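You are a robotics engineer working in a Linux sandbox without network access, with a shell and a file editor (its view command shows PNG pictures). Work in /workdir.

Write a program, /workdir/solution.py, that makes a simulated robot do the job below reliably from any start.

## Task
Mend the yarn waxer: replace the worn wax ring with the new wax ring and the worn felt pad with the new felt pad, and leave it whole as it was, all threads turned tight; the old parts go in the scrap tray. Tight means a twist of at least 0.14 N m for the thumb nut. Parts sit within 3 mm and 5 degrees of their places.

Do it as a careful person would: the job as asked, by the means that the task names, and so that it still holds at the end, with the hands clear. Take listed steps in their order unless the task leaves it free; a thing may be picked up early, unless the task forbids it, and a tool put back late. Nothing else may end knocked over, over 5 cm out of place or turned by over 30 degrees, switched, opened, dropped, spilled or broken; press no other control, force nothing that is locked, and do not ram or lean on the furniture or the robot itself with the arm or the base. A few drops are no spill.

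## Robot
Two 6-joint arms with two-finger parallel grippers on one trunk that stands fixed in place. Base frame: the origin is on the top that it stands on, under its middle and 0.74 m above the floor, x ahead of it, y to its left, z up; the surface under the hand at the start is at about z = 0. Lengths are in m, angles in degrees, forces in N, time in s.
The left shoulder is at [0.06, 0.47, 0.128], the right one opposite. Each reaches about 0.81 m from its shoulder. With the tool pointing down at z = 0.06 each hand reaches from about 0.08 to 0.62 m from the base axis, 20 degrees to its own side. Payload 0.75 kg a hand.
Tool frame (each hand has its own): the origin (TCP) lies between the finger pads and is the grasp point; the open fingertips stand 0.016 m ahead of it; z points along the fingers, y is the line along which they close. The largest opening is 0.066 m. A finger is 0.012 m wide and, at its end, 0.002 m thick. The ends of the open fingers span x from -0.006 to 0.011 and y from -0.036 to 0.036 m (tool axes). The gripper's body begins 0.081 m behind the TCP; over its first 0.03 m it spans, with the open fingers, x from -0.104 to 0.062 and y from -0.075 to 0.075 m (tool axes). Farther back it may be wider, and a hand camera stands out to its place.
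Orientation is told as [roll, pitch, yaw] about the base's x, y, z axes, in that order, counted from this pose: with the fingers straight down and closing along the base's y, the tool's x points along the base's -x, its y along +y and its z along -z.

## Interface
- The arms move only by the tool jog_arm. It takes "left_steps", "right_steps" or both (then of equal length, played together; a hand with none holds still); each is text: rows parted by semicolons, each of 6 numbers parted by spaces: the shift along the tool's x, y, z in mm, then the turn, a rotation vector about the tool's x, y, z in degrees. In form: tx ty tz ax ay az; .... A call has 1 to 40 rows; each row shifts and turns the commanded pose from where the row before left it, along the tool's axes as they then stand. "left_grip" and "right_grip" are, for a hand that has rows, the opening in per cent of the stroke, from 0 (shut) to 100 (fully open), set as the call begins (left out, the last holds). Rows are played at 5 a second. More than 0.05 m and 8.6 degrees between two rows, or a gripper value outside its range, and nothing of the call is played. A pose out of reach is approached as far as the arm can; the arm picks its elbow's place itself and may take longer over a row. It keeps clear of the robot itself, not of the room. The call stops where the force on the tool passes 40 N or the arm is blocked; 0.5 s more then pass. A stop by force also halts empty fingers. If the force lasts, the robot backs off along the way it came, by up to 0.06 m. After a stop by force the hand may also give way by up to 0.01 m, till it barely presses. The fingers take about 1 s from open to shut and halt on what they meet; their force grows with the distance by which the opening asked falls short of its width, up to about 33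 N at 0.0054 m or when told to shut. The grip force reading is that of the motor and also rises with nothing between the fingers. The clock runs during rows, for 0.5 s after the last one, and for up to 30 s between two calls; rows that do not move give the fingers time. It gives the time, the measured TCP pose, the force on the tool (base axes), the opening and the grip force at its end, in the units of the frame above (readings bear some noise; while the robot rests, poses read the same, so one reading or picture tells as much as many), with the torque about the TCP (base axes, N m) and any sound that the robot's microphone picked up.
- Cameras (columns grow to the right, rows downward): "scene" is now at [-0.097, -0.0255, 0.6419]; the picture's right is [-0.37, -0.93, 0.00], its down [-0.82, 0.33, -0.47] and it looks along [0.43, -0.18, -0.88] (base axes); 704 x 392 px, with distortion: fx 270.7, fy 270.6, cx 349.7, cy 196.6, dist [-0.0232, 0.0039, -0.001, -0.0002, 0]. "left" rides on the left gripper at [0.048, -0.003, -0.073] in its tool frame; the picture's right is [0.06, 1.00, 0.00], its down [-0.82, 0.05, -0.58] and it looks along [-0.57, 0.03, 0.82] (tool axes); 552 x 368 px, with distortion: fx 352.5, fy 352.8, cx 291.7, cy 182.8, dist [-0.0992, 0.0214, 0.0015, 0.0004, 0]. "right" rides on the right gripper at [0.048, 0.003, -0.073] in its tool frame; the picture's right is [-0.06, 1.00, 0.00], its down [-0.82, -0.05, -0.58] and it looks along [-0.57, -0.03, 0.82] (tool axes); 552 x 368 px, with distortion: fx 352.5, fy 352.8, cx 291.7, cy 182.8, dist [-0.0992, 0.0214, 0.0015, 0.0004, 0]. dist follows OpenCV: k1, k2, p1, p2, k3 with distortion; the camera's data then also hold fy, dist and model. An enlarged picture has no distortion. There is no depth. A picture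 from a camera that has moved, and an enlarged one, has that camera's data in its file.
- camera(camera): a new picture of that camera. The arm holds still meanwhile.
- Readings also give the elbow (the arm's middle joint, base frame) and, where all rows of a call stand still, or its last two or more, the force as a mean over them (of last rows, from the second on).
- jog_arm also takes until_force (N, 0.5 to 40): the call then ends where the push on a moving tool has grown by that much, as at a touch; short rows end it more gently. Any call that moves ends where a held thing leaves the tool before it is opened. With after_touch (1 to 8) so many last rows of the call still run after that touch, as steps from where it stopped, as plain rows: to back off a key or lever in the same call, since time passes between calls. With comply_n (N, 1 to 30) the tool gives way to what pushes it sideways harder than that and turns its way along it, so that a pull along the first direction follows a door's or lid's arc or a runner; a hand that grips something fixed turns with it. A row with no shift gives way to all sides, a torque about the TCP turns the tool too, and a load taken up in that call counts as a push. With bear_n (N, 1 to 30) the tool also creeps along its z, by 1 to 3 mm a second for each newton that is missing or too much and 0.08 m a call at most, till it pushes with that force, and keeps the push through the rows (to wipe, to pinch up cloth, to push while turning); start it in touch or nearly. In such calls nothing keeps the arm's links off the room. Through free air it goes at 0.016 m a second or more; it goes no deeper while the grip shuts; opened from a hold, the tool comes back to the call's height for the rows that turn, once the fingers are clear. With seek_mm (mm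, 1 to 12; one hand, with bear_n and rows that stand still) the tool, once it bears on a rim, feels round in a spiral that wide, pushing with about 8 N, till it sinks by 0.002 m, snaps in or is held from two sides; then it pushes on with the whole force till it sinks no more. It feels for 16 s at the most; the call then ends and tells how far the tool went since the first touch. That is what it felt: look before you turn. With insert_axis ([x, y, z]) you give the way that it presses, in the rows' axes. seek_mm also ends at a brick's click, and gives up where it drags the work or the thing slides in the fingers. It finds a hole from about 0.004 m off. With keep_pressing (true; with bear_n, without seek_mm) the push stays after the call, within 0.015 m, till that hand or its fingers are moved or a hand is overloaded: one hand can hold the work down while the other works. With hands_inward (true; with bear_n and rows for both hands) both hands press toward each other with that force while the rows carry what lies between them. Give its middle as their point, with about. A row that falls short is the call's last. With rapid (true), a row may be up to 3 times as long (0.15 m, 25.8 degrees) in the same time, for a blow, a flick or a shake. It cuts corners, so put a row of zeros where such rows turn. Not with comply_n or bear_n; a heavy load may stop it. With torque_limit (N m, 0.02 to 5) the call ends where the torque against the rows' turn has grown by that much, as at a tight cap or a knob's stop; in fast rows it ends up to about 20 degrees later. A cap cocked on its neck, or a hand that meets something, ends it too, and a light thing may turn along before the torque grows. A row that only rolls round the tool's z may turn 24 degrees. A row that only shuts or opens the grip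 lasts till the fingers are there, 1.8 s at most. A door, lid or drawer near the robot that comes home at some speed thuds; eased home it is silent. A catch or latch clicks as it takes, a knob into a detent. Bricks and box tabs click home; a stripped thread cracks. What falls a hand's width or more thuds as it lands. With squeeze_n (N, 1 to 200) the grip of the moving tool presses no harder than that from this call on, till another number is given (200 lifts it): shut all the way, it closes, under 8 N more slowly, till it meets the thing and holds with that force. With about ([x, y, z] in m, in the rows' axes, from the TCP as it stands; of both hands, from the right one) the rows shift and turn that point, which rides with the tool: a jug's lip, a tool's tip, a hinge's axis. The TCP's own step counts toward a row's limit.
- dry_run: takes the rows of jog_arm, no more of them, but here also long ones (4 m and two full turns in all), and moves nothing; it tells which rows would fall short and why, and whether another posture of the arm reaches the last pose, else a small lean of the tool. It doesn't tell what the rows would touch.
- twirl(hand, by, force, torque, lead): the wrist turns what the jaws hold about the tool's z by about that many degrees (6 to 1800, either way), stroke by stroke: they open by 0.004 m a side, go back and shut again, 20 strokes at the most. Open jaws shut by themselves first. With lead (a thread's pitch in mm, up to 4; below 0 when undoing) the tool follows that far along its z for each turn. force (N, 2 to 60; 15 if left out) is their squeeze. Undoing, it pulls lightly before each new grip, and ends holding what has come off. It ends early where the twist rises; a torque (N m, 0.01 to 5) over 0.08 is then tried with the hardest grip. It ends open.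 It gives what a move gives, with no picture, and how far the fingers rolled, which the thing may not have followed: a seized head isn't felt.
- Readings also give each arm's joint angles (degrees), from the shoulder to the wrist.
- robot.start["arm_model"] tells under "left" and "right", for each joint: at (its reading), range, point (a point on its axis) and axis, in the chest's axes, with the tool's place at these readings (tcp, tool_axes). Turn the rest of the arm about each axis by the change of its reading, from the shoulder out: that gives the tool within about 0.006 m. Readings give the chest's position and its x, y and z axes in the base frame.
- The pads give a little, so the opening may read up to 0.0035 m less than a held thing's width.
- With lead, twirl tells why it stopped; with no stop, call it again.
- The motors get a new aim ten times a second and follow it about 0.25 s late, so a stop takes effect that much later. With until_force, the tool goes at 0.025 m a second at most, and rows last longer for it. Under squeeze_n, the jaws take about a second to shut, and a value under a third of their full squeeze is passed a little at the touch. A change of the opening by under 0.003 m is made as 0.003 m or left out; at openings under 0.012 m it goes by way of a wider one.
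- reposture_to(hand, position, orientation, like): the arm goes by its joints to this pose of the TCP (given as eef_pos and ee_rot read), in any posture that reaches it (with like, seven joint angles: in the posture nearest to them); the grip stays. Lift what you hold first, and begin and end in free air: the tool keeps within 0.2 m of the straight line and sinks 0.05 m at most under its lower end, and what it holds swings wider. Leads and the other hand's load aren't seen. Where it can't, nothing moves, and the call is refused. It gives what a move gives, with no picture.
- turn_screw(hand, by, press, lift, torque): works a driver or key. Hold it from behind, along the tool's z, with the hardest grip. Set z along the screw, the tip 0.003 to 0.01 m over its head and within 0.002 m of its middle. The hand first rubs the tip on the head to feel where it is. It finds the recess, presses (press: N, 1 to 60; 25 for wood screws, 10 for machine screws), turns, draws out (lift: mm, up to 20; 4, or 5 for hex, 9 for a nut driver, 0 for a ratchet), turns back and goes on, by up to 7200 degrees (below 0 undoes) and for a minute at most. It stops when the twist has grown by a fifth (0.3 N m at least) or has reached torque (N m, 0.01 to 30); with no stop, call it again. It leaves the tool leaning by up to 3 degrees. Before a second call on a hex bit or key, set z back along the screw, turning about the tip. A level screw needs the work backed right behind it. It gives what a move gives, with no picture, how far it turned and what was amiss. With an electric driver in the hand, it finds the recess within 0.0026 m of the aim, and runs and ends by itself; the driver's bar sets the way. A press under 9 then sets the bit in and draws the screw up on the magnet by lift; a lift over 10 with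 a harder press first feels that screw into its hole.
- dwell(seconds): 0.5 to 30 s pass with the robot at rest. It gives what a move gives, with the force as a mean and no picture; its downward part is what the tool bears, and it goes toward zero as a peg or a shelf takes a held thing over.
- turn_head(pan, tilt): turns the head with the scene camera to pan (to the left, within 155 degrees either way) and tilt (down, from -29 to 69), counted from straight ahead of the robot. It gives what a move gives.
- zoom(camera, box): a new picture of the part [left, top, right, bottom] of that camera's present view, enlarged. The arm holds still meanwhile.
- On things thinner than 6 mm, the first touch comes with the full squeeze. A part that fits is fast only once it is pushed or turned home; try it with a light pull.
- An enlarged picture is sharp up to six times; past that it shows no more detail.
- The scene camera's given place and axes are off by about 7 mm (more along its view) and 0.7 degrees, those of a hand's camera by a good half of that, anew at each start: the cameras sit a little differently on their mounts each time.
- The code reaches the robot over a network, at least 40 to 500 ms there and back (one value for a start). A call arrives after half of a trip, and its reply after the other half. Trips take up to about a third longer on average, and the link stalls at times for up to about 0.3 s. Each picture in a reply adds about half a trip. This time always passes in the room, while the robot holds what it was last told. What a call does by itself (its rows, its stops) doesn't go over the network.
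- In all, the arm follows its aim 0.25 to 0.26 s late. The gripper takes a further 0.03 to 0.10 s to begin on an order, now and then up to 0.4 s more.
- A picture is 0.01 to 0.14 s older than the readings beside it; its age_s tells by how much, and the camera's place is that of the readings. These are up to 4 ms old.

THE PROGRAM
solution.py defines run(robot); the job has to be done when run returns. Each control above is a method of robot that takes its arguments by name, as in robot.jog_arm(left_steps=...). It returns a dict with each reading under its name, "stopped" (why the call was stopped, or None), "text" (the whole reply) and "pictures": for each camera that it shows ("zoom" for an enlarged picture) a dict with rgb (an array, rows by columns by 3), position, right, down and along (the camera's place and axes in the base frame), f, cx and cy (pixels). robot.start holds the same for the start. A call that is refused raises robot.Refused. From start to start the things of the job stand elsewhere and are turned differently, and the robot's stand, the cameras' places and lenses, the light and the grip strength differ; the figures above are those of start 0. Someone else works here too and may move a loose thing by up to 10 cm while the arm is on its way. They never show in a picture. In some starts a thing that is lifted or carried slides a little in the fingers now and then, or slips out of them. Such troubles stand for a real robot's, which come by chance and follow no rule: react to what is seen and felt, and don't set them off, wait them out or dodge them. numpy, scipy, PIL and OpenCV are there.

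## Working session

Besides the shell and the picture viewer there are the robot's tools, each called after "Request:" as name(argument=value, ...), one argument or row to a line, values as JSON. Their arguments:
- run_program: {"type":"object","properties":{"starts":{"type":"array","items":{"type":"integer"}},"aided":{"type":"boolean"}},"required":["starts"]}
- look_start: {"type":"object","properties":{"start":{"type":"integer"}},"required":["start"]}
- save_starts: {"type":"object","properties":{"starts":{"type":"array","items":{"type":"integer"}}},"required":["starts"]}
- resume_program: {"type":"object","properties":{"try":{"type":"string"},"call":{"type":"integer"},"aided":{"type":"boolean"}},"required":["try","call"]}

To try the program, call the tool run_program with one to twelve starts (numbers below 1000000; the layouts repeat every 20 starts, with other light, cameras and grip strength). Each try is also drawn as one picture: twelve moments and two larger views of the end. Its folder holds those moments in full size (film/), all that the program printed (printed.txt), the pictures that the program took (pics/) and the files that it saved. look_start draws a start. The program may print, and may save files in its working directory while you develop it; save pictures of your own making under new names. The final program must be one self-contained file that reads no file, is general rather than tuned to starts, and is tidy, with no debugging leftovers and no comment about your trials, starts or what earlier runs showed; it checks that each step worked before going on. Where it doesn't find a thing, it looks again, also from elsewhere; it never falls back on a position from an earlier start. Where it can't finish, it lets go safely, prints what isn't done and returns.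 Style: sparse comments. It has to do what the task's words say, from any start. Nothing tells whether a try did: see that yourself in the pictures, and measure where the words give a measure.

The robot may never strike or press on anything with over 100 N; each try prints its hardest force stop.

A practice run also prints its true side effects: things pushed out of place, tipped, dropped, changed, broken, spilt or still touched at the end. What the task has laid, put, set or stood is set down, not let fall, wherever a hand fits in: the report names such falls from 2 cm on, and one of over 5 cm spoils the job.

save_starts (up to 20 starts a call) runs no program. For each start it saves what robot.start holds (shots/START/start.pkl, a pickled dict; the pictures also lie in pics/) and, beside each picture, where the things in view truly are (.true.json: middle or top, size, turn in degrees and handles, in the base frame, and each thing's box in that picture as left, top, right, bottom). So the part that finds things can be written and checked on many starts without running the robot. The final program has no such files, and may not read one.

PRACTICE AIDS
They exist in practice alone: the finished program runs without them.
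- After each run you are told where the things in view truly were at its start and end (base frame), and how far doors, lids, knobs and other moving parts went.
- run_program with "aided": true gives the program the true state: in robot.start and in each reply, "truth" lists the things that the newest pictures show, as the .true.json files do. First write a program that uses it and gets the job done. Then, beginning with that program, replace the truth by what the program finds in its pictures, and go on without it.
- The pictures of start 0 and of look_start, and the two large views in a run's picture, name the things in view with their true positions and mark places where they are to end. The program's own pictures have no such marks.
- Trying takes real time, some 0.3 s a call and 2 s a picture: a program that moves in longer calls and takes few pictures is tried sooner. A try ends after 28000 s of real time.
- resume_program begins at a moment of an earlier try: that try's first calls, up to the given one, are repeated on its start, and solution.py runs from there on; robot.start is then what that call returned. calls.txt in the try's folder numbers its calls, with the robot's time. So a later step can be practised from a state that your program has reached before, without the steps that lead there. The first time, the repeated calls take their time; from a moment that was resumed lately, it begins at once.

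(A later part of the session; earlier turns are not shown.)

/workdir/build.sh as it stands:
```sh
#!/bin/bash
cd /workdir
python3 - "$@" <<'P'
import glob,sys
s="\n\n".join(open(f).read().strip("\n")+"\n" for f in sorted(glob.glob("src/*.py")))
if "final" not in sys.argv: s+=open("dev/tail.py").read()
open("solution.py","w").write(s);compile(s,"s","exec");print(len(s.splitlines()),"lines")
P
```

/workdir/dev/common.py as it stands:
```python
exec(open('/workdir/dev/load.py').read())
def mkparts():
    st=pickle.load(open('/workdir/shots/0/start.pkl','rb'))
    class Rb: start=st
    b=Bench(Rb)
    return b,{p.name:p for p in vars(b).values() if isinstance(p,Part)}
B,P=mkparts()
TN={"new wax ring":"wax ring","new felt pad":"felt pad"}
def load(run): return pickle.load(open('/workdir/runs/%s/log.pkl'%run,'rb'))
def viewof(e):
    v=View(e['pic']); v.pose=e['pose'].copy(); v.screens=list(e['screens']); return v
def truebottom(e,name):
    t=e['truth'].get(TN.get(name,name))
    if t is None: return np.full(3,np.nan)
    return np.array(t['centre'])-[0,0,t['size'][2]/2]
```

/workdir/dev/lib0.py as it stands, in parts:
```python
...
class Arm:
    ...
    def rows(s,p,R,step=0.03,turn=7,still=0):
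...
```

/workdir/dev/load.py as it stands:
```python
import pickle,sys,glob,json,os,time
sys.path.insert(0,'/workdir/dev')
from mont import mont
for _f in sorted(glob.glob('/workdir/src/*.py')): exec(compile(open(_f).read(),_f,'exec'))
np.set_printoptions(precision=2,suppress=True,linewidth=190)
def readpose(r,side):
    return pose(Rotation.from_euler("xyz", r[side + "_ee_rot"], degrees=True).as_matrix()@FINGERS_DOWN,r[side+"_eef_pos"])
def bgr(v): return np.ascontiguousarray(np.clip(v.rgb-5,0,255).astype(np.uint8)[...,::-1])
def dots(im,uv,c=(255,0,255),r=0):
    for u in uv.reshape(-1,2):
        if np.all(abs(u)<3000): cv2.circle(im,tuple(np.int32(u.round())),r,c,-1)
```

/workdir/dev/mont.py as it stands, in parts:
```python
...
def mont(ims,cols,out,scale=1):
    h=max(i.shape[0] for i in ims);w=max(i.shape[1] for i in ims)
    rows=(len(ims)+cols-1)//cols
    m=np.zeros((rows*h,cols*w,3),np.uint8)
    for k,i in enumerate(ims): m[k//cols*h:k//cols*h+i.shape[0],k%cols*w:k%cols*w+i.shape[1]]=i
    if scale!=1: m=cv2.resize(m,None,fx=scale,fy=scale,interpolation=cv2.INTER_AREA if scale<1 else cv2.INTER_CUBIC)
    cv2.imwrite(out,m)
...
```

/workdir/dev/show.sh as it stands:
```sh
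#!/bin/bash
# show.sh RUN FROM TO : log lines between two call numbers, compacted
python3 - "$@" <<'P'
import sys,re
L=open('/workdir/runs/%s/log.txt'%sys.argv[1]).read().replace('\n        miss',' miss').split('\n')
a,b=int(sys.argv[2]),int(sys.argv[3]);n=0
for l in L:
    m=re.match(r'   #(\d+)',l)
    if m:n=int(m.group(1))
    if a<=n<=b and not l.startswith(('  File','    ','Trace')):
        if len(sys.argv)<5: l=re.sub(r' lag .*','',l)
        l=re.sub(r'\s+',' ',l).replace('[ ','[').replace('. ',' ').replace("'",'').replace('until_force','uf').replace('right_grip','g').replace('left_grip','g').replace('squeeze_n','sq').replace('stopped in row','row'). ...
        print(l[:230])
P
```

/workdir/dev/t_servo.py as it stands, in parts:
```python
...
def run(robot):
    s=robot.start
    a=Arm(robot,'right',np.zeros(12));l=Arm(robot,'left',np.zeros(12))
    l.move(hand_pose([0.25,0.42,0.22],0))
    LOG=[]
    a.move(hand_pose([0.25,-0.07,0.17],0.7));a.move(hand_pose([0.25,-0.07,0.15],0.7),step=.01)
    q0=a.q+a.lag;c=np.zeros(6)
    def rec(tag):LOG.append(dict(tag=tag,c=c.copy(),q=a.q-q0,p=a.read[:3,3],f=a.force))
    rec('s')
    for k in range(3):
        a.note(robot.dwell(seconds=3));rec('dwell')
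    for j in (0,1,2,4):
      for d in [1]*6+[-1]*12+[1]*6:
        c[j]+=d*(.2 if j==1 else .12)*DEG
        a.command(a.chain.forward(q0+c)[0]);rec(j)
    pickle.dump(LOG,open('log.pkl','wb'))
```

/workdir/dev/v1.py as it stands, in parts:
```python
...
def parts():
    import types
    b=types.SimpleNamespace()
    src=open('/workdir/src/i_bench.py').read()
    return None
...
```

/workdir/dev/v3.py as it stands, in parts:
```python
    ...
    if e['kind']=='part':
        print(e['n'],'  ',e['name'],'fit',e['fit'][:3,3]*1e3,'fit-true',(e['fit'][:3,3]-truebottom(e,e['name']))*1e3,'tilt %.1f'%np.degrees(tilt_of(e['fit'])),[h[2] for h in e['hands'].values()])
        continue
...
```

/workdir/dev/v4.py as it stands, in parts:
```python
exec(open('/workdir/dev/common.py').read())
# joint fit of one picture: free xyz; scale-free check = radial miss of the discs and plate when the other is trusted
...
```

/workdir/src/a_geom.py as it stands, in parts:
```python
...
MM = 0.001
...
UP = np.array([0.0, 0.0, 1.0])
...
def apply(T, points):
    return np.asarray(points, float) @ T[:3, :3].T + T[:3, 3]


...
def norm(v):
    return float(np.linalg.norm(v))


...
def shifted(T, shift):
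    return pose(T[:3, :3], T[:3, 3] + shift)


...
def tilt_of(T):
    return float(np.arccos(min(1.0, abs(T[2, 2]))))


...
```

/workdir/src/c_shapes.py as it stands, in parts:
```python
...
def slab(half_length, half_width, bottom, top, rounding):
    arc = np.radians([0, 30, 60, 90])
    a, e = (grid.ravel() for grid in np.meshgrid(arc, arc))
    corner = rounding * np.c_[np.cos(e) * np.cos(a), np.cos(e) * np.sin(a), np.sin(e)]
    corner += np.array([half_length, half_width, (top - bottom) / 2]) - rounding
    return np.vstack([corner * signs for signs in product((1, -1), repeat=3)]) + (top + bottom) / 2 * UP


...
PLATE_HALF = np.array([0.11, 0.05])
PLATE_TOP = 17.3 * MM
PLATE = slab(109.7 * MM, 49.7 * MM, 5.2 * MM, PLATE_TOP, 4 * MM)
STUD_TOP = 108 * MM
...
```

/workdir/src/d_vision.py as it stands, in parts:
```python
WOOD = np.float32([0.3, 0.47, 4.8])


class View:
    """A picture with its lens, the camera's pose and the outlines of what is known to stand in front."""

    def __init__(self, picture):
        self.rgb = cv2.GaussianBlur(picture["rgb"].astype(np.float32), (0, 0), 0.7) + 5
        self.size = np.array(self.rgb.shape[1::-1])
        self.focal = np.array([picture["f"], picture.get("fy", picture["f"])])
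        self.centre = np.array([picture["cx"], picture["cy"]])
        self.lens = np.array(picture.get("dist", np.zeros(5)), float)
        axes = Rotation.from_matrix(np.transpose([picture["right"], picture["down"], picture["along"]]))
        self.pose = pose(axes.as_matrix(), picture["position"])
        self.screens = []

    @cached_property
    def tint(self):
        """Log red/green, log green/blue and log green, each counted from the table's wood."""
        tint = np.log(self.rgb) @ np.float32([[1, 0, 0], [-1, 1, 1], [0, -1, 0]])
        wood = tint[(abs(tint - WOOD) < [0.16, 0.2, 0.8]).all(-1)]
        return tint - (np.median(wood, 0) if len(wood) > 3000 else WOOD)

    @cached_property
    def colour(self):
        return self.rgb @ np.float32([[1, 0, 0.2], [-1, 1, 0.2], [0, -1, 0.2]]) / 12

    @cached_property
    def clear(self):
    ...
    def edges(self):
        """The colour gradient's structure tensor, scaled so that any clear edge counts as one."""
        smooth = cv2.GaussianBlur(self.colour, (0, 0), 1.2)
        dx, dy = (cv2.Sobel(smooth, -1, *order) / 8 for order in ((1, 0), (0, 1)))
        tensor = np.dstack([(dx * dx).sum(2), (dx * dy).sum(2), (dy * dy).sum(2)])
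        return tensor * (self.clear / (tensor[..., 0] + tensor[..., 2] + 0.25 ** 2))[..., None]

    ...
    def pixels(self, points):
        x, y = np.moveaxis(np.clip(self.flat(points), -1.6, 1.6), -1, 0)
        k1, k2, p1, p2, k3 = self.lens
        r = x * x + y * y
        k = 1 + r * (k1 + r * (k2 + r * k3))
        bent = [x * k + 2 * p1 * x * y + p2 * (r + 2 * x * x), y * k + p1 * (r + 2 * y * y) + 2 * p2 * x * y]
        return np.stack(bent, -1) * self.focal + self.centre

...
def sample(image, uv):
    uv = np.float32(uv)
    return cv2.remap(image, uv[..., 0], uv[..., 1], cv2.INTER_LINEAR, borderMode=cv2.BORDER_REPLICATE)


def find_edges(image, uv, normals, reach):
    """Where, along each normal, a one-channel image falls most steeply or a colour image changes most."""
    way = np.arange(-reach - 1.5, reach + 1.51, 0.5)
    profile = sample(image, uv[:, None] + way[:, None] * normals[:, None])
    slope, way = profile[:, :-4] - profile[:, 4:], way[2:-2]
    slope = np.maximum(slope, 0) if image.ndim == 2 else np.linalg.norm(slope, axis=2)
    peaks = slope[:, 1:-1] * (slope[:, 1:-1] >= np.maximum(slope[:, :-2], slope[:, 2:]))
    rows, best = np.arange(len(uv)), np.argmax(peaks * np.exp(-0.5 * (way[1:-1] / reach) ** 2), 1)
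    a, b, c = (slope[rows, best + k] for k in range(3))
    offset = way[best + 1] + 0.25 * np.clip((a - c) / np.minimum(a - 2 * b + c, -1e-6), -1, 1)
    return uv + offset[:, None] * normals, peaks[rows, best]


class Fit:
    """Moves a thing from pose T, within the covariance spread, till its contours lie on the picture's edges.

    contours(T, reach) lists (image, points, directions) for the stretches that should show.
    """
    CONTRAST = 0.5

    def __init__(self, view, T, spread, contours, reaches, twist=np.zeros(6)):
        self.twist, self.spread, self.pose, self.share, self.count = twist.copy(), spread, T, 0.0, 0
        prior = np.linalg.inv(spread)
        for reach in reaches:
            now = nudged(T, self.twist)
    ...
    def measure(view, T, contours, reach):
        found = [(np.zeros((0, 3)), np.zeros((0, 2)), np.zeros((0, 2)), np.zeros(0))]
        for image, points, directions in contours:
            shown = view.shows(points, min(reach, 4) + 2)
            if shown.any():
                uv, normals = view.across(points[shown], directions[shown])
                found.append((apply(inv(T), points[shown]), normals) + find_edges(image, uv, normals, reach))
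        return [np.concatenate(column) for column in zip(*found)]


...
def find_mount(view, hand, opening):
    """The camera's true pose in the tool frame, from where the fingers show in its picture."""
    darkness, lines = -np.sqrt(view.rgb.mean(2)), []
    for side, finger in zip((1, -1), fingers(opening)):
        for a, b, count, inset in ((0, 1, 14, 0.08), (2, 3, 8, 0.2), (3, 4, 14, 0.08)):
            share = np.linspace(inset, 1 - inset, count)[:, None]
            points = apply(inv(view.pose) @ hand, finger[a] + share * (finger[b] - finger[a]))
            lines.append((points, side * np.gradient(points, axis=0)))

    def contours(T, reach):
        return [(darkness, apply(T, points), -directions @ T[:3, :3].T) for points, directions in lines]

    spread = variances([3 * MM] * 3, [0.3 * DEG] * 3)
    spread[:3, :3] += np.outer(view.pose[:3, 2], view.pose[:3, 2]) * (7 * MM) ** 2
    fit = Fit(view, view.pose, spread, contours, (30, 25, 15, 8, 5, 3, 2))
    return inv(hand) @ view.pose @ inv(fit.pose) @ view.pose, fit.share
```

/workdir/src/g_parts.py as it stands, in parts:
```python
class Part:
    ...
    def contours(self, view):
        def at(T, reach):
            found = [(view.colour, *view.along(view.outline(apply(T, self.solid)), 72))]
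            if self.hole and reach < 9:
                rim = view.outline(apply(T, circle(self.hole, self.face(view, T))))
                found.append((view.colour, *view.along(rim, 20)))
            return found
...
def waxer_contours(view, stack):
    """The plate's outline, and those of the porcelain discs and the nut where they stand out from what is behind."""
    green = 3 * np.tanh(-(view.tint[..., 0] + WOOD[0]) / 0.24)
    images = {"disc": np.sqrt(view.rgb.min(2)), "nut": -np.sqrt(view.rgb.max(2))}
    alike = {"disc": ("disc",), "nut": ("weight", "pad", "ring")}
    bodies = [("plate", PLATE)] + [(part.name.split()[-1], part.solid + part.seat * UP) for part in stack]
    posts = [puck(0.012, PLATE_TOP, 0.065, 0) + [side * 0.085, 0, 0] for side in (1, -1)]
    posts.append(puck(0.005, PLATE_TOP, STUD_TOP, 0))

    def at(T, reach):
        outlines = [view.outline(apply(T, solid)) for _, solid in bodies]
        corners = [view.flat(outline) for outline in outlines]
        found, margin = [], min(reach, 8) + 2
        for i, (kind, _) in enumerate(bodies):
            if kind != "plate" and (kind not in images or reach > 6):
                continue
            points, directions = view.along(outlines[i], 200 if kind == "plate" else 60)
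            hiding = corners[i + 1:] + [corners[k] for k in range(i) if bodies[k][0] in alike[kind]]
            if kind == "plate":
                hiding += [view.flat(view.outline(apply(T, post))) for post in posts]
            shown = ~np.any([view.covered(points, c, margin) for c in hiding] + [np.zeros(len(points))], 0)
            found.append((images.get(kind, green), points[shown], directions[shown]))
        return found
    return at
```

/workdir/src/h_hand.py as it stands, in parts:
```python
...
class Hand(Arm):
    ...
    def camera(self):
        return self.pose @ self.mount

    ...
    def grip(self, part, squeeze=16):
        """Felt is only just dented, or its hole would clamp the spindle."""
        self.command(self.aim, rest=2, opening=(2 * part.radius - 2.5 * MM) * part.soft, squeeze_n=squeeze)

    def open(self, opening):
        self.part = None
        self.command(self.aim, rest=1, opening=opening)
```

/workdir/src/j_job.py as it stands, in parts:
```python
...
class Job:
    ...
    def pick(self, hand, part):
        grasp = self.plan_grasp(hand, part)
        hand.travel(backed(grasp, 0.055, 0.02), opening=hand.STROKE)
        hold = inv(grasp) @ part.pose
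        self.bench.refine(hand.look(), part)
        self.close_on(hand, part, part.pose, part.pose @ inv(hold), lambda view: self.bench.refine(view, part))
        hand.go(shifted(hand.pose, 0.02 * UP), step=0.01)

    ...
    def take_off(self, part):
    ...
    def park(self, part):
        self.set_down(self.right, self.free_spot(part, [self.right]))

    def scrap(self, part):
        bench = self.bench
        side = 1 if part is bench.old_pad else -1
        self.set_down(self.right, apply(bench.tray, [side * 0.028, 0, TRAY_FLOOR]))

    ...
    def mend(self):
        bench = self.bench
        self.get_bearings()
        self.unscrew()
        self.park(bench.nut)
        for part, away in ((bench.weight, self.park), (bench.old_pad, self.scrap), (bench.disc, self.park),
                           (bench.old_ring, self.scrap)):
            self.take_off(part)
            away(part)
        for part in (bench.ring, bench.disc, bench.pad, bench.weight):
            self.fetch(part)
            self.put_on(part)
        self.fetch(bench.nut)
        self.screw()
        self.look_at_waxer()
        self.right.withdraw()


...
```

```bash
cd /workdir && python3 - <<'E'
def sub(f,a,b,n=1):
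    s=open(f).read(); assert s.count(a)>=1,(f,a); open(f,'w').write(s.replace(a,b) if n==0 else s.replace(a,b,n))
f='src/d_vision.py'
sub(f,'''WOOD = np.float32([0.3, 0.47, 4.8])
''','''WOOD = np.float32([0.3, 0.47, 4.8])

# Mixes of red, green and blue in which edges are sought. A single mix has to fall outward across the edge.
ANY_COLOUR = np.float32([[1, 0, 0.2], [-1, 1, 0.2], [0, -1, 0.2]]) / 12
GREEN = np.float32([[-1], [1], [0]]) / 12
WHITE = np.float32([[0], [0], [1]]) / 20
BLACK = np.float32([[-1], [-1], [-1]]) / 45
''')
sub(f,'''    @cached_property
    def colour(self):
        return self.rgb @ np.float32([[1, 0, 0.2], [-1, 1, 0.2], [0, -1, 0.2]]) / 12

''','')
sub(f,'cv2.GaussianBlur(self.colour, (0, 0), 1.2)','cv2.GaussianBlur(self.rgb @ ANY_COLOUR, (0, 0), 1.2)')
sub(f,'''def find_edges(image, uv, normals, reach):
    """Where, along each normal, a one-channel image falls most steeply or a colour image changes most."""
    way = np.arange(-reach - 1.5, reach + 1.51, 0.5)
    profile = sample(image, uv[:, None] + way[:, None] * normals[:, None])
    slope, way = profile[:, :-4] - profile[:, 4:], way[2:-2]
    slope = np.maximum(slope, 0) if image.ndim == 2 else np.linalg.norm(slope, axis=2)
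''','''def find_edges(rgb, mix, uv, normals, reach):
    """Where, along each normal, the mix changes most steeply. The last pixels are settled in linear light."""
    way = np.arange(-reach - 1.5, reach + 1.51, 0.5)
    profile = sample(rgb, uv[:, None] + way[:, None] * normals[:, None])
    if reach <= 3:
        level = profile.mean((1, 2), keepdims=True)
        profile = level * (profile / level) ** 2.2 / 2.2
    slope, way = (profile[:, :-4] - profile[:, 4:]) @ mix, way[2:-2]
    slope = np.linalg.norm(slope, axis=2) if mix is ANY_COLOUR else np.maximum(slope[..., 0], 0)
''')
sub(f,'lists (image, points','lists (mix, points')
sub(f,'for image, points, directions in contours:','for mix, points, directions in contours:')
sub(f,'find_edges(image, uv, normals, reach))','find_edges(view.rgb, mix, uv, normals, reach))')
sub(f,'darkness, lines = -np.sqrt(view.rgb.mean(2)), []','lines = []')
sub(f,'[(darkness, apply','[(BLACK, apply')
f='src/g_parts.py'
sub(f,'view.colour','ANY_COLOUR',0)
sub(f,'''    green = 3 * np.tanh(-(view.tint[..., 0] + WOOD[0]) / 0.24)
    images = {"disc": np.sqrt(view.rgb.min(2)), "nut": -np.sqrt(view.rgb.max(2))}
''','''    mixes = {"plate": GREEN, "disc": WHITE, "nut": BLACK}
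''')
sub(f,'kind not in images','kind not in mixes')
sub(f,'images.get(kind, green)','mixes[kind]')
sub('src/c_shapes.py','slab(109.7 * MM, 49.7 * MM,','slab(*PLATE_HALF,')
sub('src/i_bench.py','48.3','48',0)
f='src/j_job.py'
sub(f,'''        for part, away in ((bench.weight, self.park), (bench.old_pad, self.scrap), (bench.disc, self.park),
                           (bench.old_ring, self.scrap)):
            self.take_off(part)
            away(part)
''','''        for part in (bench.weight, bench.disc):
            self.take_off(part)
            self.park(part)
        bench.stack.remove(bench.old_pad)
        bench.old_pad.pose = shifted(bench.disc.pose, 9 * MM * UP)
        self.pick(self.right, bench.old_pad)
        self.scrap(bench.old_pad)
        self.take_off(bench.old_ring)
        self.scrap(bench.old_ring)
''')
sub(f,'side * 0.028','side * 0.023')
sub('src/h_hand.py','''opening=(2 * part.radius - 2.5 * MM) * part.soft, squeeze_n=squeeze)''','''opening=(2 * part.radius - 2.5 * MM) * part.soft, squeeze_n=200 if part.soft else squeeze)''')
E
./build.sh; cat dev/t4.py
```

```text
1230 lines
exec(open('/workdir/dev/load.py').read())
STACK=[Part("lower disc",48.3,9,35,.7,0),Part("worn wax ring",38,16,44,1,0),Part("porcelain disc",48.3,9,60,.7,0),Part("worn felt pad",32,9,69,.7,0),Part("brass weight",34,16,78,1,0),Part("thumb nut",29.8,19,96,2,0,0,5)]
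ims=[]
for s in (3,5,6,10,12,13):
    LOG=pickle.load(open(f'runs/016_start{s}/log.pkl','rb'));st=LOG[0]['start']
    tr={t['name']:t for t in st['truth'] if 'centre' in t}
    class R:
        start=st
        def camera(self,camera):return self.next
    r=R();cal=Calibration();H={k:Hand(r,k,cal.errors[k]) for k in ('right','left')}
    if s==3:print(H['right'].chain.wrist,H['right'].chain.span,H['right'].chain.shoulder,np.degrees(H['right'].chain.limits).tolist())
    for l in LOG[1:3]:
        r.next=l['reply'];h=H[l['side']];h.q=h.chain.solve(hand_pose([.3,h.chain.shoulder[1],.21],0),h.q);print(h.calibrate(),end=' ')
    t0=time.time();v=View(LOG[4]['reply']['pictures']['zoom'])
    W,sc=find_rectangle(from_above(v,greenness(v),.015),PLATE_HALF);cal.place_waxer(W)
    g=from_above(v,greyness(v),.012);g[cells_in(W,PLATE_HALF+.005)]=-1
    B,sb=find_rectangle(g,BOARD_HALF);g[cells_in(B,BOARD_HALF+.005)]=-1;T,stt=find_rectangle(g,TRAY_HALF+.002)
    def cmp(T,n):
        t=tr[n];return (T[:2,3]-t['centre'][:2])*1e3,round(np.degrees(wrap(np.arctan2(T[1,0],T[0,0])-t['yaw']*DEG,np.pi)),1)
    print(s,cmp(W,'yarn waxer'),'%.2f'%sc,cmp(B,'waxer parts board'),'%.2f'%sb,cmp(T,'scrap tray'),'%.2f'%stt,'%.1fs'%(time.time()-t0))
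    v=View(LOG[5]['reply']['pictures']['zoom']);told=v.pose
    res=cal.sight(v,lambda:nudged(told,cal.errors['scene']),waxer_contours(v,STACK),(20,12,6,4,3,2))
    print('  scene',res is not None and cmp(res,'yarn waxer'),cal.errors['scene'][:3]*1e3,np.degrees(cal.errors['scene'][3:]))
    for l in LOG[6:]:
        if l['tag']!='waxer':continue
        r.next=l['reply'];h=H[l['side']];t0=time.time();v=h.look();W0=cal.waxer
        G,sc=find_rectangle(from_above(v,greenness(v),.015),PLATE_HALF,cells_near(W0[:3,3],.07),cal.state[32]+np.array([-6,0,6])*DEG)
        res=cal.sight(v,h.camera,waxer_contours(v,STACK),(25,15,10,6,4,3,2),G)
        print('  ',l['side'],'%.2f'%sc,(G-W0)[:2,3]*1e3,res is not None and (cmp(res,'yarn waxer'),res[2,3]*1e3,round(np.degrees(tilt_of(res)),2)),np.degrees(h.error[:6]),'%.1fs'%(time.time()-t0))
    v=View(LOG[4]['reply']['pictures']['zoom']);v.pose=nudged(v.pose,cal.errors['scene'])
    ims.append(np.uint8(np.dstack([from_above(v,f(v),.0) for f in (greyness,greenness,woodness)])[::-1,::-1]*127+127))
mont(ims,3,'pics/m.png',1)
ims=[cv2.resize(i,(552,322)) for i in ims[:3]]
for s,i in ((10,9),(6,10),(3,10)):
    LOG=pickle.load(open(f'runs/016_start{s}/log.pkl','rb'));v=View(LOG[i]['reply']['pictures']['left'])
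    ims.insert(len(ims),bgr(v))
for s,i in ((10,9),(6,10),(3,10)):
    LOG=pickle.load(open(f'runs/016_start{s}/log.pkl','rb'));v=View(LOG[i]['reply']['pictures']['left'])
    ims.append(np.uint8(np.dstack([f(v) for f in (greyness,greenness,woodness)])*127+127))
mont(ims,3,'pics/m.png',.8)
```

Request:
run_program(
  starts=[0,1],
  aided=true,
)

```text
start 0: the program ran to its end; ended at 336 s after 248 calls; force stops 0; side effects: none; picture: runs/023_start0/film.png
truly, at the start (base frame, m): yarn waxer middle [0.232, -0.053, 0.054], turned -66.0 degrees; porcelain disc middle [0.232, -0.053, 0.039], turned -66.0 degrees; wax ring middle [0.263, 0.159, 0.02], turned 143.0 degrees; porcelain disc middle [0.232, -0.053, 0.064], turned -66.0 degrees; felt pad middle [0.18, 0.205, 0.017], turned -45.0 degrees; brass weight middle [0.232, -0.053, 0.086], turned -66.0 degrees; thumb nut middle [0.232, -0.053, 0.105], turned -66.0 degrees; scrap tray top [0.344, -0.312, 0.004], turned -83.0 degrees; scrap tray middle [0.344, -0.312, 0.011], turned -83.0 degrees; waxer parts board middle [0.288, 0.201, 0.006], turned -84.0 degrees; leaflet middle [0.552, -0.024, 0.133], turned -87.0 degrees
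truly, at the end (base frame, m): yarn waxer middle [0.232, -0.054, 0.054], turned -66.0 degrees; porcelain disc middle [0.232, -0.054, 0.04], turned -66.0 degrees; wax ring middle [0.129, 0.073, 0.008], turned 143.0 degrees; porcelain disc middle [0.106, -0.152, 0.005], turned -43.0 degrees; felt pad middle [0.18, 0.205, 0.017], turned -45.0 degrees; brass weight middle [0.195, -0.212, 0.008], turned -74.0 degrees; thumb nut middle [0.36, -0.083, 0.01], turned 43.0 degrees; worn wax ring middle [0.341, -0.3, 0.012], turned -59.0 degrees; worn felt pad middle [0.106, -0.153, 0.014], turned -42.0 degrees; scrap tray top [0.342, -0.311, 0.004], turned -83.0 degrees; waxer parts board middle [0.288, 0.201, 0.006], turned -84.0 degrees; leaflet middle [0.552, -0.024, 0.133], turned -87.0 degrees; scrap tray middle [0.342, -0.311, 0.011], turned -83.0 degrees
<run_path>.Lost: the fingers met something beside the new wax ring after 248

start 1: the program ran to its end; ended at 544 s after 347 calls; force stops 0; side effects: none; picture: runs/023_start1/film.png
truly, at the start (base frame, m): yarn waxer middle [0.156, -0.09, 0.054], turned -99.0 degrees; porcelain disc middle [0.156, -0.09, 0.039], turned -99.0 degrees; wax ring middle [0.133, 0.153, 0.02], turned -90.0 degrees; porcelain disc middle [0.156, -0.09, 0.064], turned -99.0 degrees; felt pad middle [0.214, 0.185, 0.017], turned -132.0 degrees; brass weight middle [0.156, -0.09, 0.086], turned -99.0 degrees; thumb nut middle [0.156, -0.09, 0.105], turned -99.0 degrees; scrap tray top [0.218, -0.33, 0.004], turned -60.0 degrees; leaflet middle [0.502, -0.116, 0.133], turned -92.0 degrees; waxer parts board middle [0.229, 0.171, 0.006], turned -101.0 degrees; scrap tray middle [0.218, -0.33, 0.011], turned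 -60.0 degrees
truly, at the end (base frame, m): yarn waxer middle [0.156, -0.092, 0.054], turned -99.0 degrees; porcelain disc middle [0.156, -0.092, 0.04], turned -99.0 degrees; wax ring middle [0.156, -0.092, 0.052], turned -62.0 degrees; porcelain disc middle [0.156, -0.092, 0.065], turned -96.0 degrees; felt pad middle [0.273, -0.026, 0.005], turned -129.0 degrees; brass weight middle [0.295, -0.107, 0.008], turned -114.0 degrees; thumb nut middle [0.264, -0.149, 0.01], turned -161.0 degrees; worn wax ring middle [0.216, -0.319, 0.012], turned 142.0 degrees; worn felt pad middle [0.24, -0.359, 0.009], turned -141.0 degrees; scrap tray top [0.218, -0.33, 0.004], turned -60.0 degrees; waxer parts board middle [0.229, 0.171, 0.006], turned -101.0 degrees; leaflet middle [0.502, -0.116, 0.133], turned -92.0 degrees; scrap tray middle [0.218, -0.33, 0.011], turned -60.0 degrees
<run_path>.Lost: the new felt pad isn't where it was after 347
```

```bash
cd /workdir && dev/show.sh 023_start0 160 178 | cut -c1-200; dev/show.sh 023_start0 240 248 | cut -c1-200; echo; dev/show.sh 023_start1 328 348 | cut -c1-200
```

```text
 #160 r [0.6 0.5 -1.8 -0.1 0.1 -0.1] p [115.9 -159.1 36.1] F [-0.2 0.8 -2 ] tz 0.05 w 48.1/0.0 miss [-1.2 -0.3 -1.3]
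 #161 r [-1.4 -1.9 -1.8 0.5 -0.2 -0.3] p [116.9 -159.9 36.7] F [-0.3 0 -3.8] tz -0.03 w 48.1/0.0 miss [-0.2 -1.1 -0.8]
 #162 r [-1.5 -0.3 -0.7 0.1 -0.5 0.2] p [118.3 -159 38.5] F [1.2 2.6 -3.1] tz -0.10 w 48.1/0.1 miss [1.2 -0.3 1.1]
 #163 r [1.1 1.6 4.7 -0.4 0.7 0.3] p [117.4 -157.8 38.6] F [-0.2 -1.9 -0.9] tz 0.03 w 48.1/0.1 miss [0.2 0.9 1.2]
 #164 r [4.5 0.5 17.5 -0.4 1 0.1] {uf: 12} p [116.4 -160.4 25 ] F [0.5 0.1 1.9] tz -0.01 w 48.1/0.0 miss [-0.5 -1.6 0.5]
 #165 r [-7 -1.4 -2.5 0.1 -0.7 -0.1] p [116.5 -158.9 23.3] F [-1.3 -4.5 -0.1] tz -0.05 w 48.1/0.1 miss [-0.4 -0.1 -1.2]
 #166 r [-1.4 -0.6 -5.1 0.1 -0.8 -0.1] p [117.5 -157.5 24.5] F [0.4 -1.7 -2.6] tz 0.02 w 48.1/0.1 miss [0.6 1.3 0.1]
 #167 r [5.1 1.5 1.1 -0 0.4 -0.1] p [117.5 -159.4 25 ] F [0.6 5.7 -0.8] tz 0.00 w 48.1/0.0 miss [0.7 -0.6 0.6]
 #168 r [-0.2 0.7 3 0.1 0.4 -0.1] p [117.5 -159.5 24.9] F [-0.3 0.1 0.8] tz -0.02 w 48.1/0.2 miss [0.7 -0.7 0.5]
 #169 r [-1.7 0.4 1.5 -0 0.2 -0 ] p [117.1 -159.9 22.7] F [-0.6 -5 0.4] tz -0.01 w 48.1/0.1 miss [0.3 -1.1 -1.8]
 #170 r [-2.9 -0.3 -5.9 0.2 -0.9 0.1] p [117.3 -157.5 24 ] F [0.2 0.2 -1.6] tz 0.03 w 48.1/0.1 miss [0.4 1.3 -0.5]
 #171 r [0 0 0 0 0 0.] {sq: 200, g: 44.63} p [117.3 -156.9 24.8] F [0 1.9 1.2] tz 0.03 w 30.2/1.4 STOP row 3 (right hand): the held thing left the tool; the commanded pose is now the 
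 #172 r [-1.9 -1.8 -25.2 0.3 -0.8 0.2] p [117.3 -157.4 43.8] F [-0.4 0 -4.8] tz 0.02 w 29.3/0.1 miss [-0.4 -0.6 -0.9]
scrap worn felt pad (after #172)
set_down right (after #172)
 #173 r [5 -6.1 -108.1 0.5 0.1 1 ] p [118.4 -155.5 150.7] F [0.4 0.4 -3.3] tz -0.01 w 29.3/0.1 miss [-0.5 0.9 -0.9]
 #174 r [128.8 -269.4 20.5 -3.3 3 29.9] p [347.1 -348.7 148.4] F [-4.8 -1.6 -2.5] tz 0.03 w 29.3/0.2 miss [-3.7 -1.3 -3.2]
 #175 r [-9.1 4.4 97.5 0.5 -0 -1.7] p [351.5 -345.1 56.6] F [0.8 0.3 2.8] tz -0.03 w 29.3/0.1 miss [1.9 1.6 1.7]
look_past_part right (after #175)
 #176 camera {camera: right}
 fit worn felt pad at [352.1 -339.7 40.3] moved [0 0 0.] [0 0.] share 0.00
 #177 r [-0.4 2.6 28.2 -0.4 -0.2 0.2] p [348.6 -344.8 28 ] F [0.7 0.8 3.7] tz 0.02 w 29.3/0.0 miss [-0.4 1.6 0.1]
 #178 r [1.3 -1.2 2.1 -0.1 0.2 0.3] p [348.4 -345.5 24.6] F [1.2 0.9 3 ] tz 0.00 w 29.3/0.2 miss [-0.6 0.8 -1.4]
 #240 r [-257.6 405.3 20.5 3.9 -3.4 -105.2] {g: 100.0} p [144.6 47.4 149.7] F [-1.6 -9.8 -2.1] tz 0.01 w 66.1/0.1 miss [0.5 -1.4 -1.2]
 #241 r [-1.2 4.6 81.8 -1.2 -1 -0.3] p [144.3 46.9 71.8] F [-0.1 1.4 2.1] tz -0.03 w 66.1/0.1 miss [0.3 -1 -0.2]
 #242 camera {camera: right}
 fit new wax ring at [130.3 73.4 -3.3] moved [-0.1 1.1 -4.7] [0.8 -0.2] share 0.87
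close_on right new wax ring (after #242)
 #243 r [-29.3 1.6 29 1.2 -1.2 -0.8] {g: 81.69} p [137.8 68.2 37.8] F [-1 -8.3 0.1] tz -0.03 w 53.6/0.0 miss [-0.9 0.5 1.5]
 #244 camera {camera: right}
 fit new wax ring at [130.6 73.2 -2.4] moved [0.2 -0.2 0.9] [0.7 0.2] share 0.88
 #245 r [2.1 -1.4 -2.7 0.3 -1.3 0.4] p [138.1 69.1 30.7] F [0.9 10.5 -0.5] tz -0.02 w 53.6/0.0 miss [-0.9 2.2 -2.4]
 #246 r [2.7 -0.4 -2.3 0.1 -0.1 0.2] p [139.1 65.7 28.8] F [1 12.6 -0.7] tz 0.01 w 53.6/0.1 miss [0.1 -1.2 -4.4]
 #247 r [-1.8 -0.5 -5.1 0.3 -0.6 -0 ] p [139.4 67.7 34 ] F [1.6 11.8 -0.4] tz 0.02 w 53.6/0.1 miss [0.4 0.8 0.9]
 #248 r [2.4 3.5 33.5 -0.7 1.6 -0.3] {uf: 12} p [139.6 67.2 18.1] F [0.7 -1 2.1] tz 0.02 w 53.6/0.0 miss [0.8 -0.1 5 ]
<run_path>.Lost: the fingers met something beside the new wax ring



 #328 l [6.3 -0.2 8.1 -0.6 0.3 0.3] p [220.9 190.9 42.4] F [-0.1 -0.6 2 ] tz 0.02 w 48.1/0.1 miss [0.6 0.2 -0.5]
 #329 l [-0.4 -0.9 12.4 -0 0 -0.1] {uf: 12} p [220.3 189.5 30.3] F [0.8 -1 3 ] tz 0.04 w 48.1/0.0 miss [-0.2 -1.1 0.3]
 #330 l [0.6 1.2 -0.5 0.1 -0 -0.4] p [220.9 190.2 29.9] F [0.5 -1.3 1.5] tz 0.02 w 48.1/0.1 miss [0.4 -0.4 -0.1]
 #331 l [0 0 0 0 0 0.] {sq: 200, g: 44.63} p [220.1 190.9 29.3] F [0.4 -2.2 1.1] tz -0.04 w 29.3/0.9 STOP row 3 (left hand): the held thing left the tool; the commanded pose is now the 
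 #332 l [-2.2 1 -25.2 -0 -0.8 -0.1] p [219.2 192.6 49 ] F [-0.7 -0.1 -3.8] tz 0.03 w 29.3/1.4 miss [-1.1 1.7 -0.3]
free_spot new felt pad (after #332)
set_down left (after #332)
 #333 l [3.3 4.6 -105.1 -0.2 0 -0.5] p [219.2 192.5 151.1] F [0.1 0.8 -3.9] tz -0.03 w 29.3/1.1 miss [-0.7 0 -2.7]
 #334 l [-216.4 -55.2 -1.9 0.4 1.2 0.8] p [282 -27.3 154.6] F [-3.9 9.2 -3.4] tz 0.03 w 29.3/1.2 miss [2.3 -3.4 0.1]
 #335 l [7.3 -2.1 107.3 0.8 0.2 -0.6] p [275.2 -16 38.3] F [4.1 -9.5 0.5] tz -0.04 w 29.3/0.8 miss [-4.4 7.1 -14.2]
look_past_part left (after #335)
 #336 camera {camera: left}
 fit new felt pad at [276 -22.8 18.8] moved [0.3 -0.4 -1.6] [-3.7 -1.3] share 0.88
 #337 l [-12.4 -0.2 5.3 -1 2.4 -0 ] p [279.6 -25.1 40.8] F [-5 10.7 -0.6] tz -0.02 w 29.3/1.2 miss [-0.3 -1 13.7]
 #338 l [-0.9 -0.1 15.6 -0.4 1 -0 ] p [280.8 -25.1 28.3] F [-3.2 7.1 1.4] tz -0.01 w 29.3/1.0 miss [0.9 -1 3.1]
 #339 l [2 -0.3 4.2 -0.2 0.7 -0.1] p [280.4 -23.9 25 ] F [1.8 -2.9 2.4] tz 0.02 w 29.3/1.1 miss [0.5 0.2 -0.3]
 #340 l [0.2 -0.8 11 -0.1 0.2 -0 ] {uf: 8} p [279.6 -22.3 16.5] F [-2.3 5.9 -1 ] tz -0.01 w 29.3/1.1 STOP row 3 (left hand): touch; the c miss [-0.3 1.8 0.1]
let_go left (after #340)
 #341 l [0 0 0 0 0 0.] {g: 66.57} p [279.7 -22.2 18.1] F [-2 5.6 -0.8] tz -0.01 w 44.3/0.1 
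 #342 l [-2 0.8 -35.3 0.2 -1.5 -0.1] p [280.7 -25.1 38.6] F [-0.5 1.2 -3.6] tz -0.01 w 44.3/0.1 miss [0.5 -1.2 0.6]
 #343 l [13.3 2.8 -110.5 0.5 0.5 -0.5] p [279.5 -25.6 155.3] F [0.9 -3 1.3] tz 0.01 w 44.3/0.0 miss [-1.1 0.4 0.3]
 #344 l [237.3 417.4 -27.7 5 -1.2 -59.4] p [294.5 473.5 214.3] F [0.6 -0.8 -3.5] tz 0.04 w 44.3/0.1 miss [4.1 0.2 5.8]
pick right new felt pad (after #344)
 #345 r [-160.3 366.6 61.4 2.9 0.8 -60.2] {g: 100.0} p [269.2 -42.5 155.5] F [-2.9 -7.4 -1.4] tz 0.01 w 65.7/0.1 miss [2.2 1.4 0.3]
 #346 r [8.1 -1 87.5 -1.4 0.4 0.9] p [265.3 -48.7 73.8] F [0.4 0.4 1.9] tz 0.03 w 65.7/0.1 miss [-1.9 -4.9 2.8]
 #347 camera {camera: right}
 fit new felt pad at [280.5 -25.4 -5.9] moved [0.8 2.7 -3 ] [-0.1 0 ] share 0.55
<run_path>.Lost: the new felt pad isnt where it was
```

```bash
cd /workdir && cat > dev/v1.py <<'E'
exec(open('/workdir/dev/common.py').read())
# v1.py cols size run:n,n,n ...
cols,S=int(sys.argv[1]),int(sys.argv[2]); ims=[]
for arg in sys.argv[3:]:
  run,sel=arg.split(':')
  for e in load(run):
    if e['kind']!='part' or not (str(e['n']) in sel.split(',') or sel in e['name']): continue
    v=viewof(e); p=P[e['name']]; im=(255*(bgr(v)/255.)**0.8).astype(np.uint8)
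    uv=v.pixels(apply(e['fit'],p.solid)); c=(uv.min(0)+uv.max(0))/2; s=S/(1.5*np.ptp(uv,axis=0).max())
    M=np.array([[s,0,S/2-s*c[0]],[0,s,S/2-s*c[1]]]); im=cv2.warpAffine(im,M,(S,S),flags=cv2.INTER_CUBIC)
    for T,col in((e['T'],(0,255,255)),(e['fit'],(255,0,255))):
        for _,pts,_ in p.contours(v)(T,2): dots(im,v.pixels(pts)*s+M[:,2],col,1)
    cv2.putText(im,'%s %d'%(run[-3:],e['n']),(3,14),0,.5,(255,255,0),1); ims.append(im)
    print(e['n'],e['name'],'fit',e['fit'][:3,3]*1e3,'fit-true',(e['fit'][:3,3]-truebottom(e,e['name']))*1e3,'tilt %.1f'%np.degrees(tilt_of(e['fit'])))
mont(ims,cols,'pics/m.png')
E
python3 dev/v1.py 4 330 023_start0:felt 023_start1:felt
```

```text
155 worn felt pad fit [ 109.87 -152.99    8.86] fit-true [ 3.87 -0.99 -0.64] tilt 0.2
157 worn felt pad fit [ 110.29 -152.95    8.85] fit-true [ 4.29 -0.95 -0.65] tilt 0.3
176 worn felt pad fit [ 352.1  -339.73   40.28] fit-true [ 246.1  -186.73   30.78] tilt 0.2
170 worn felt pad fit [  30.81 -160.2     8.84] fit-true [ 5.81 -2.2  -0.66] tilt 0.2
172 worn felt pad fit [  30.87 -160.17    8.68] fit-true [ 5.87 -2.17 -0.82] tilt 0.4
185 worn felt pad fit [ 238.93 -361.68   42.89] fit-true [ 3.93 -1.68 -0.61] tilt 3.2
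325 new felt pad fit [221.81 183.61  12.34] fit-true [ 7.81 -1.39 -0.16] tilt 0.6
327 new felt pad fit [222.11 183.41  12.16] fit-true [ 8.11 -1.59 -0.34] tilt 1.0
336 new felt pad fit [275.96 -22.76  18.81] fit-true [ 6.96 -2.76 -1.69] tilt 2.9
347 new felt pad fit [280.51 -25.41  -5.88] fit-true [ 7.51  0.59 -6.38] tilt 0.1
```

View /workdir/pics/m.png

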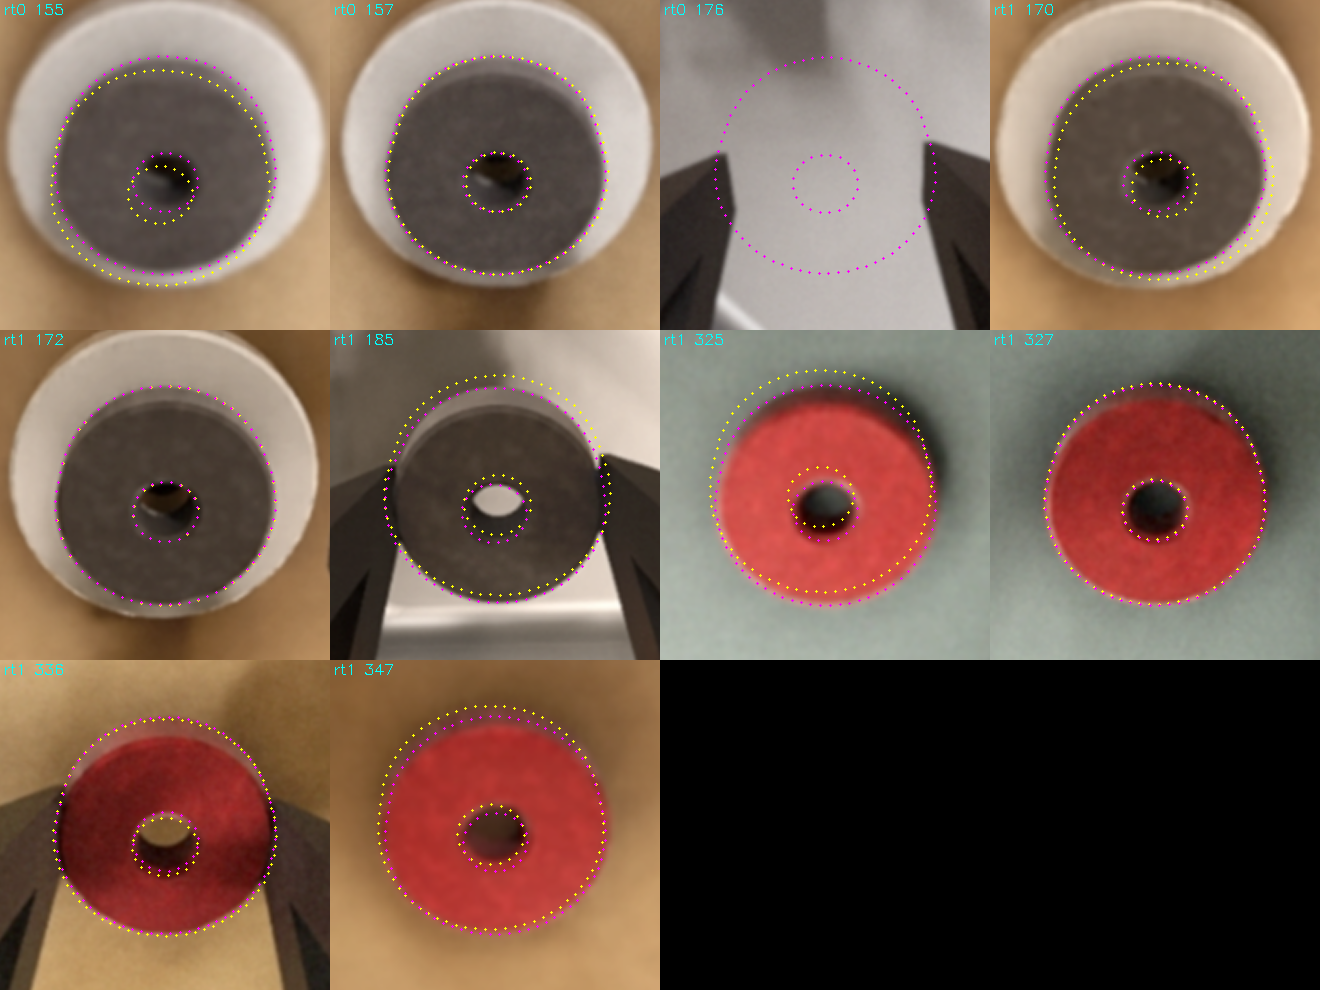

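```bash
cd /workdir && cat > solution.py <<'E'
import numpy as np
np.set_printoptions(precision=1,suppress=True)
def run(robot):
    def j(rows,**k):
        r=robot.jog_arm(right_steps=rows,**k)
        print(rows[:12],list(k.values()),np.array(r['right_eef_pos'])*1e3,'w%.1f'%(r['right_gripper_width']*1e3),r['right_gripper_force'],(r['stopped'] or '')[:50])
    def cam():
        r=robot.camera(camera='right'); t={t['name']:t for t in r.get('truth') or []}.get('worn felt pad',{}); print('   ',t.get('centre'),t.get('tilt'))
    Z="0 0 0 0 0 0"
    cam()
    j(Z+";"+Z+";"+Z,right_grip=44.63,squeeze_n=200)
    cam()
    j(Z+";"+Z); j(Z+";"+Z)
    j("0 0 -8 0 0 0");j("0 0 -8 0 0 0");cam()
    j("0 0 -8 0 0 0");cam()
E
```

```text
(no output)
```

Request:
resume_program(
  try="runs/023_start0",
  call=170,
  aided=true,
)

```text
start 0: the program ran to its end; ended at 244 s after 10 calls; force stops 0; side effects: waxer worn felt is still touched; picture: runs/024_start0/film.png
truly, at the start (base frame, m): yarn waxer middle [0.232, -0.053, 0.054], turned -66.0 degrees; porcelain disc middle [0.232, -0.053, 0.039], turned -66.0 degrees; wax ring middle [0.263, 0.159, 0.02], turned 143.0 degrees; porcelain disc middle [0.232, -0.053, 0.064], turned -66.0 degrees; felt pad middle [0.18, 0.205, 0.017], turned -45.0 degrees; brass weight middle [0.232, -0.053, 0.086], turned -66.0 degrees; thumb nut middle [0.232, -0.053, 0.105], turned -66.0 degrees; scrap tray top [0.344, -0.312, 0.004], turned -83.0 degrees; scrap tray middle [0.344, -0.312, 0.011], turned -83.0 degrees; waxer parts board middle [0.288, 0.201, 0.006], turned -84.0 degrees; leaflet middle [0.552, -0.024, 0.133], turned -87.0 degrees
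truly, at the end (base frame, m): yarn waxer middle [0.232, -0.054, 0.054], turned -66.0 degrees; porcelain disc middle [0.232, -0.054, 0.04], turned -66.0 degrees; wax ring middle [0.263, 0.159, 0.02], turned 143.0 degrees; porcelain disc middle [0.106, -0.152, 0.005], turned -43.0 degrees; felt pad middle [0.18, 0.205, 0.017], turned -45.0 degrees; brass weight middle [0.195, -0.212, 0.008], turned -74.0 degrees; thumb nut middle [0.36, -0.083, 0.01], turned 43.0 degrees; worn wax ring middle [0.232, -0.054, 0.052], turned -66.0 degrees; worn felt pad middle [0.105, -0.153, 0.035], turned -43.0 degrees; scrap tray top [0.344, -0.312, 0.004], turned -83.0 degrees; scrap tray middle [0.344, -0.312, 0.011], turned -83.0 degrees; waxer parts board middle [0.288, 0.201, 0.006], turned -84.0 degrees
    [0.106, -0.152, 0.014] 0
0 0 0 0 0 0; [44.63, 200] [ 117.2 -157.2   24.6] w29.9 2.0 
    [0.106, -0.152, 0.014] 0
0 0 0 0 0 0; [] [ 117.1 -156.8   24.7] w29.9 2.2 
0 0 0 0 0 0; [] [ 117.1 -156.6   24.9] w29.9 1.5 
0 0 -8 0 0 0 [] [ 117.  -158.    30.1] w29.9 2.5 
0 0 -8 0 0 0 [] [ 116.  -158.1   37.9] w29.9 2.5 
    [0.105, -0.153, 0.028] 0
0 0 -8 0 0 0 [] [ 115.9 -157.6   45.5] w29.9 2.1 
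    [0.105, -0.153, 0.035] 1
```

```bash
cd /workdir && python3 - <<'E'
s=open('solution.py').read()
s=s[:s.index('    cam()\n    j(Z')]+'''    for k in range(3):
        j(Z+";"+Z+";"+Z,right_grip=44.63,squeeze_n=200)
        j("0 0 -12.5 0 0 0;0 0 -12.5 0 0 0");cam()
        j("0 0 12.5 0 0 0;0 0 12.5 0 0 0");j(Z,right_grip=72)
    j(Z+";"+Z+";"+Z,right_grip=0,squeeze_n=6)
    j("0 0 -12.5 0 0 0;0 0 -12.5 0 0 0");cam()
    j(Z+";"+Z,right_grip=44.63,squeeze_n=200);j(Z);cam()
'''
open('solution.py','w').write(s)
E
```

```text
(no output)
```

Request:
resume_program(
  try="runs/023_start0",
  call=170,
  aided=true,
)

```text
start 0: the program ran to its end; ended at 258 s after 21 calls; force stops 0; side effects: none; picture: runs/025_start0/film.png
truly, at the start (base frame, m): yarn waxer middle [0.232, -0.053, 0.054], turned -66.0 degrees; porcelain disc middle [0.232, -0.053, 0.039], turned -66.0 degrees; wax ring middle [0.263, 0.159, 0.02], turned 143.0 degrees; porcelain disc middle [0.232, -0.053, 0.064], turned -66.0 degrees; felt pad middle [0.18, 0.205, 0.017], turned -45.0 degrees; brass weight middle [0.232, -0.053, 0.086], turned -66.0 degrees; thumb nut middle [0.232, -0.053, 0.105], turned -66.0 degrees; scrap tray top [0.344, -0.312, 0.004], turned -83.0 degrees; scrap tray middle [0.344, -0.312, 0.011], turned -83.0 degrees; waxer parts board middle [0.288, 0.201, 0.006], turned -84.0 degrees; leaflet middle [0.552, -0.024, 0.133], turned -87.0 degrees
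truly, at the end (base frame, m): yarn waxer middle [0.232, -0.054, 0.054], turned -66.0 degrees; porcelain disc middle [0.232, -0.054, 0.04], turned -66.0 degrees; wax ring middle [0.263, 0.159, 0.02], turned 143.0 degrees; porcelain disc middle [0.106, -0.152, 0.005], turned -43.0 degrees; felt pad middle [0.18, 0.205, 0.017], turned -45.0 degrees; thumb nut middle [0.36, -0.083, 0.01], turned 43.0 degrees; worn wax ring middle [0.232, -0.054, 0.052], turned -66.0 degrees; worn felt pad middle [0.106, -0.146, 0.014], turned -43.0 degrees; scrap tray top [0.344, -0.312, 0.004], turned -83.0 degrees; scrap tray middle [0.344, -0.312, 0.011], turned -83.0 degrees; waxer parts board middle [0.288, 0.201, 0.006], turned -84.0 degrees
0 0 0 0 0 0; [44.63, 200] [ 117.2 -157.3   24.8] w29.9 2.2 
0 0 -12.5 0  [] [ 116.9 -157.4   46.7] w29.9 2.0 
    [0.106, -0.153, 0.036] 0
0 0 12.5 0 0 [] [ 116.9 -151.1   32.5] w29.9 1.9 
0 0 0 0 0 0 [72] [ 116.9 -151.2   31.2] w47.8 0.1 
0 0 0 0 0 0; [44.63, 200] [ 116.8 -151.4   30.8] w29.9 0.1 
0 0 -12.5 0  [] [ 116.  -157.    46.8] w29.9 0.1 
    [0.106, -0.146, 0.014] 0
0 0 12.5 0 0 [] [ 116.7 -152.6   32.1] w29.9 0.0 
0 0 0 0 0 0 [72] [ 116.4 -152.6   31.3] w47.8 0.1 
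0 0 0 0 0 0; [44.63, 200] [ 116.3 -152.9   30.8] w29.9 0.1 
0 0 -12.5 0  [] [ 116.  -156.1   46.9] w29.9 0.2 
    [0.106, -0.146, 0.014] 0
0 0 12.5 0 0 [] [ 116.5 -151.1   32.9] w29.9 0.1 
0 0 0 0 0 0 [72] [ 116.6 -151.5   31.2] w47.8 0.1 
0 0 0 0 0 0; [0, 6] [ 116.6 -151.9   30.7] w0.0 7.8 
0 0 -12.5 0  [] [ 116.  -156.4   46.2] w0.0 8.1 
    [0.106, -0.146, 0.014] 0
0 0 0 0 0 0; [44.63, 200] [ 116.  -156.1   46.9] w29.0 0.0 
0 0 0 0 0 0 [] [ 116.  -155.9   47.1] w29.0 0.1 
    [0.106, -0.146, 0.014] 0
```

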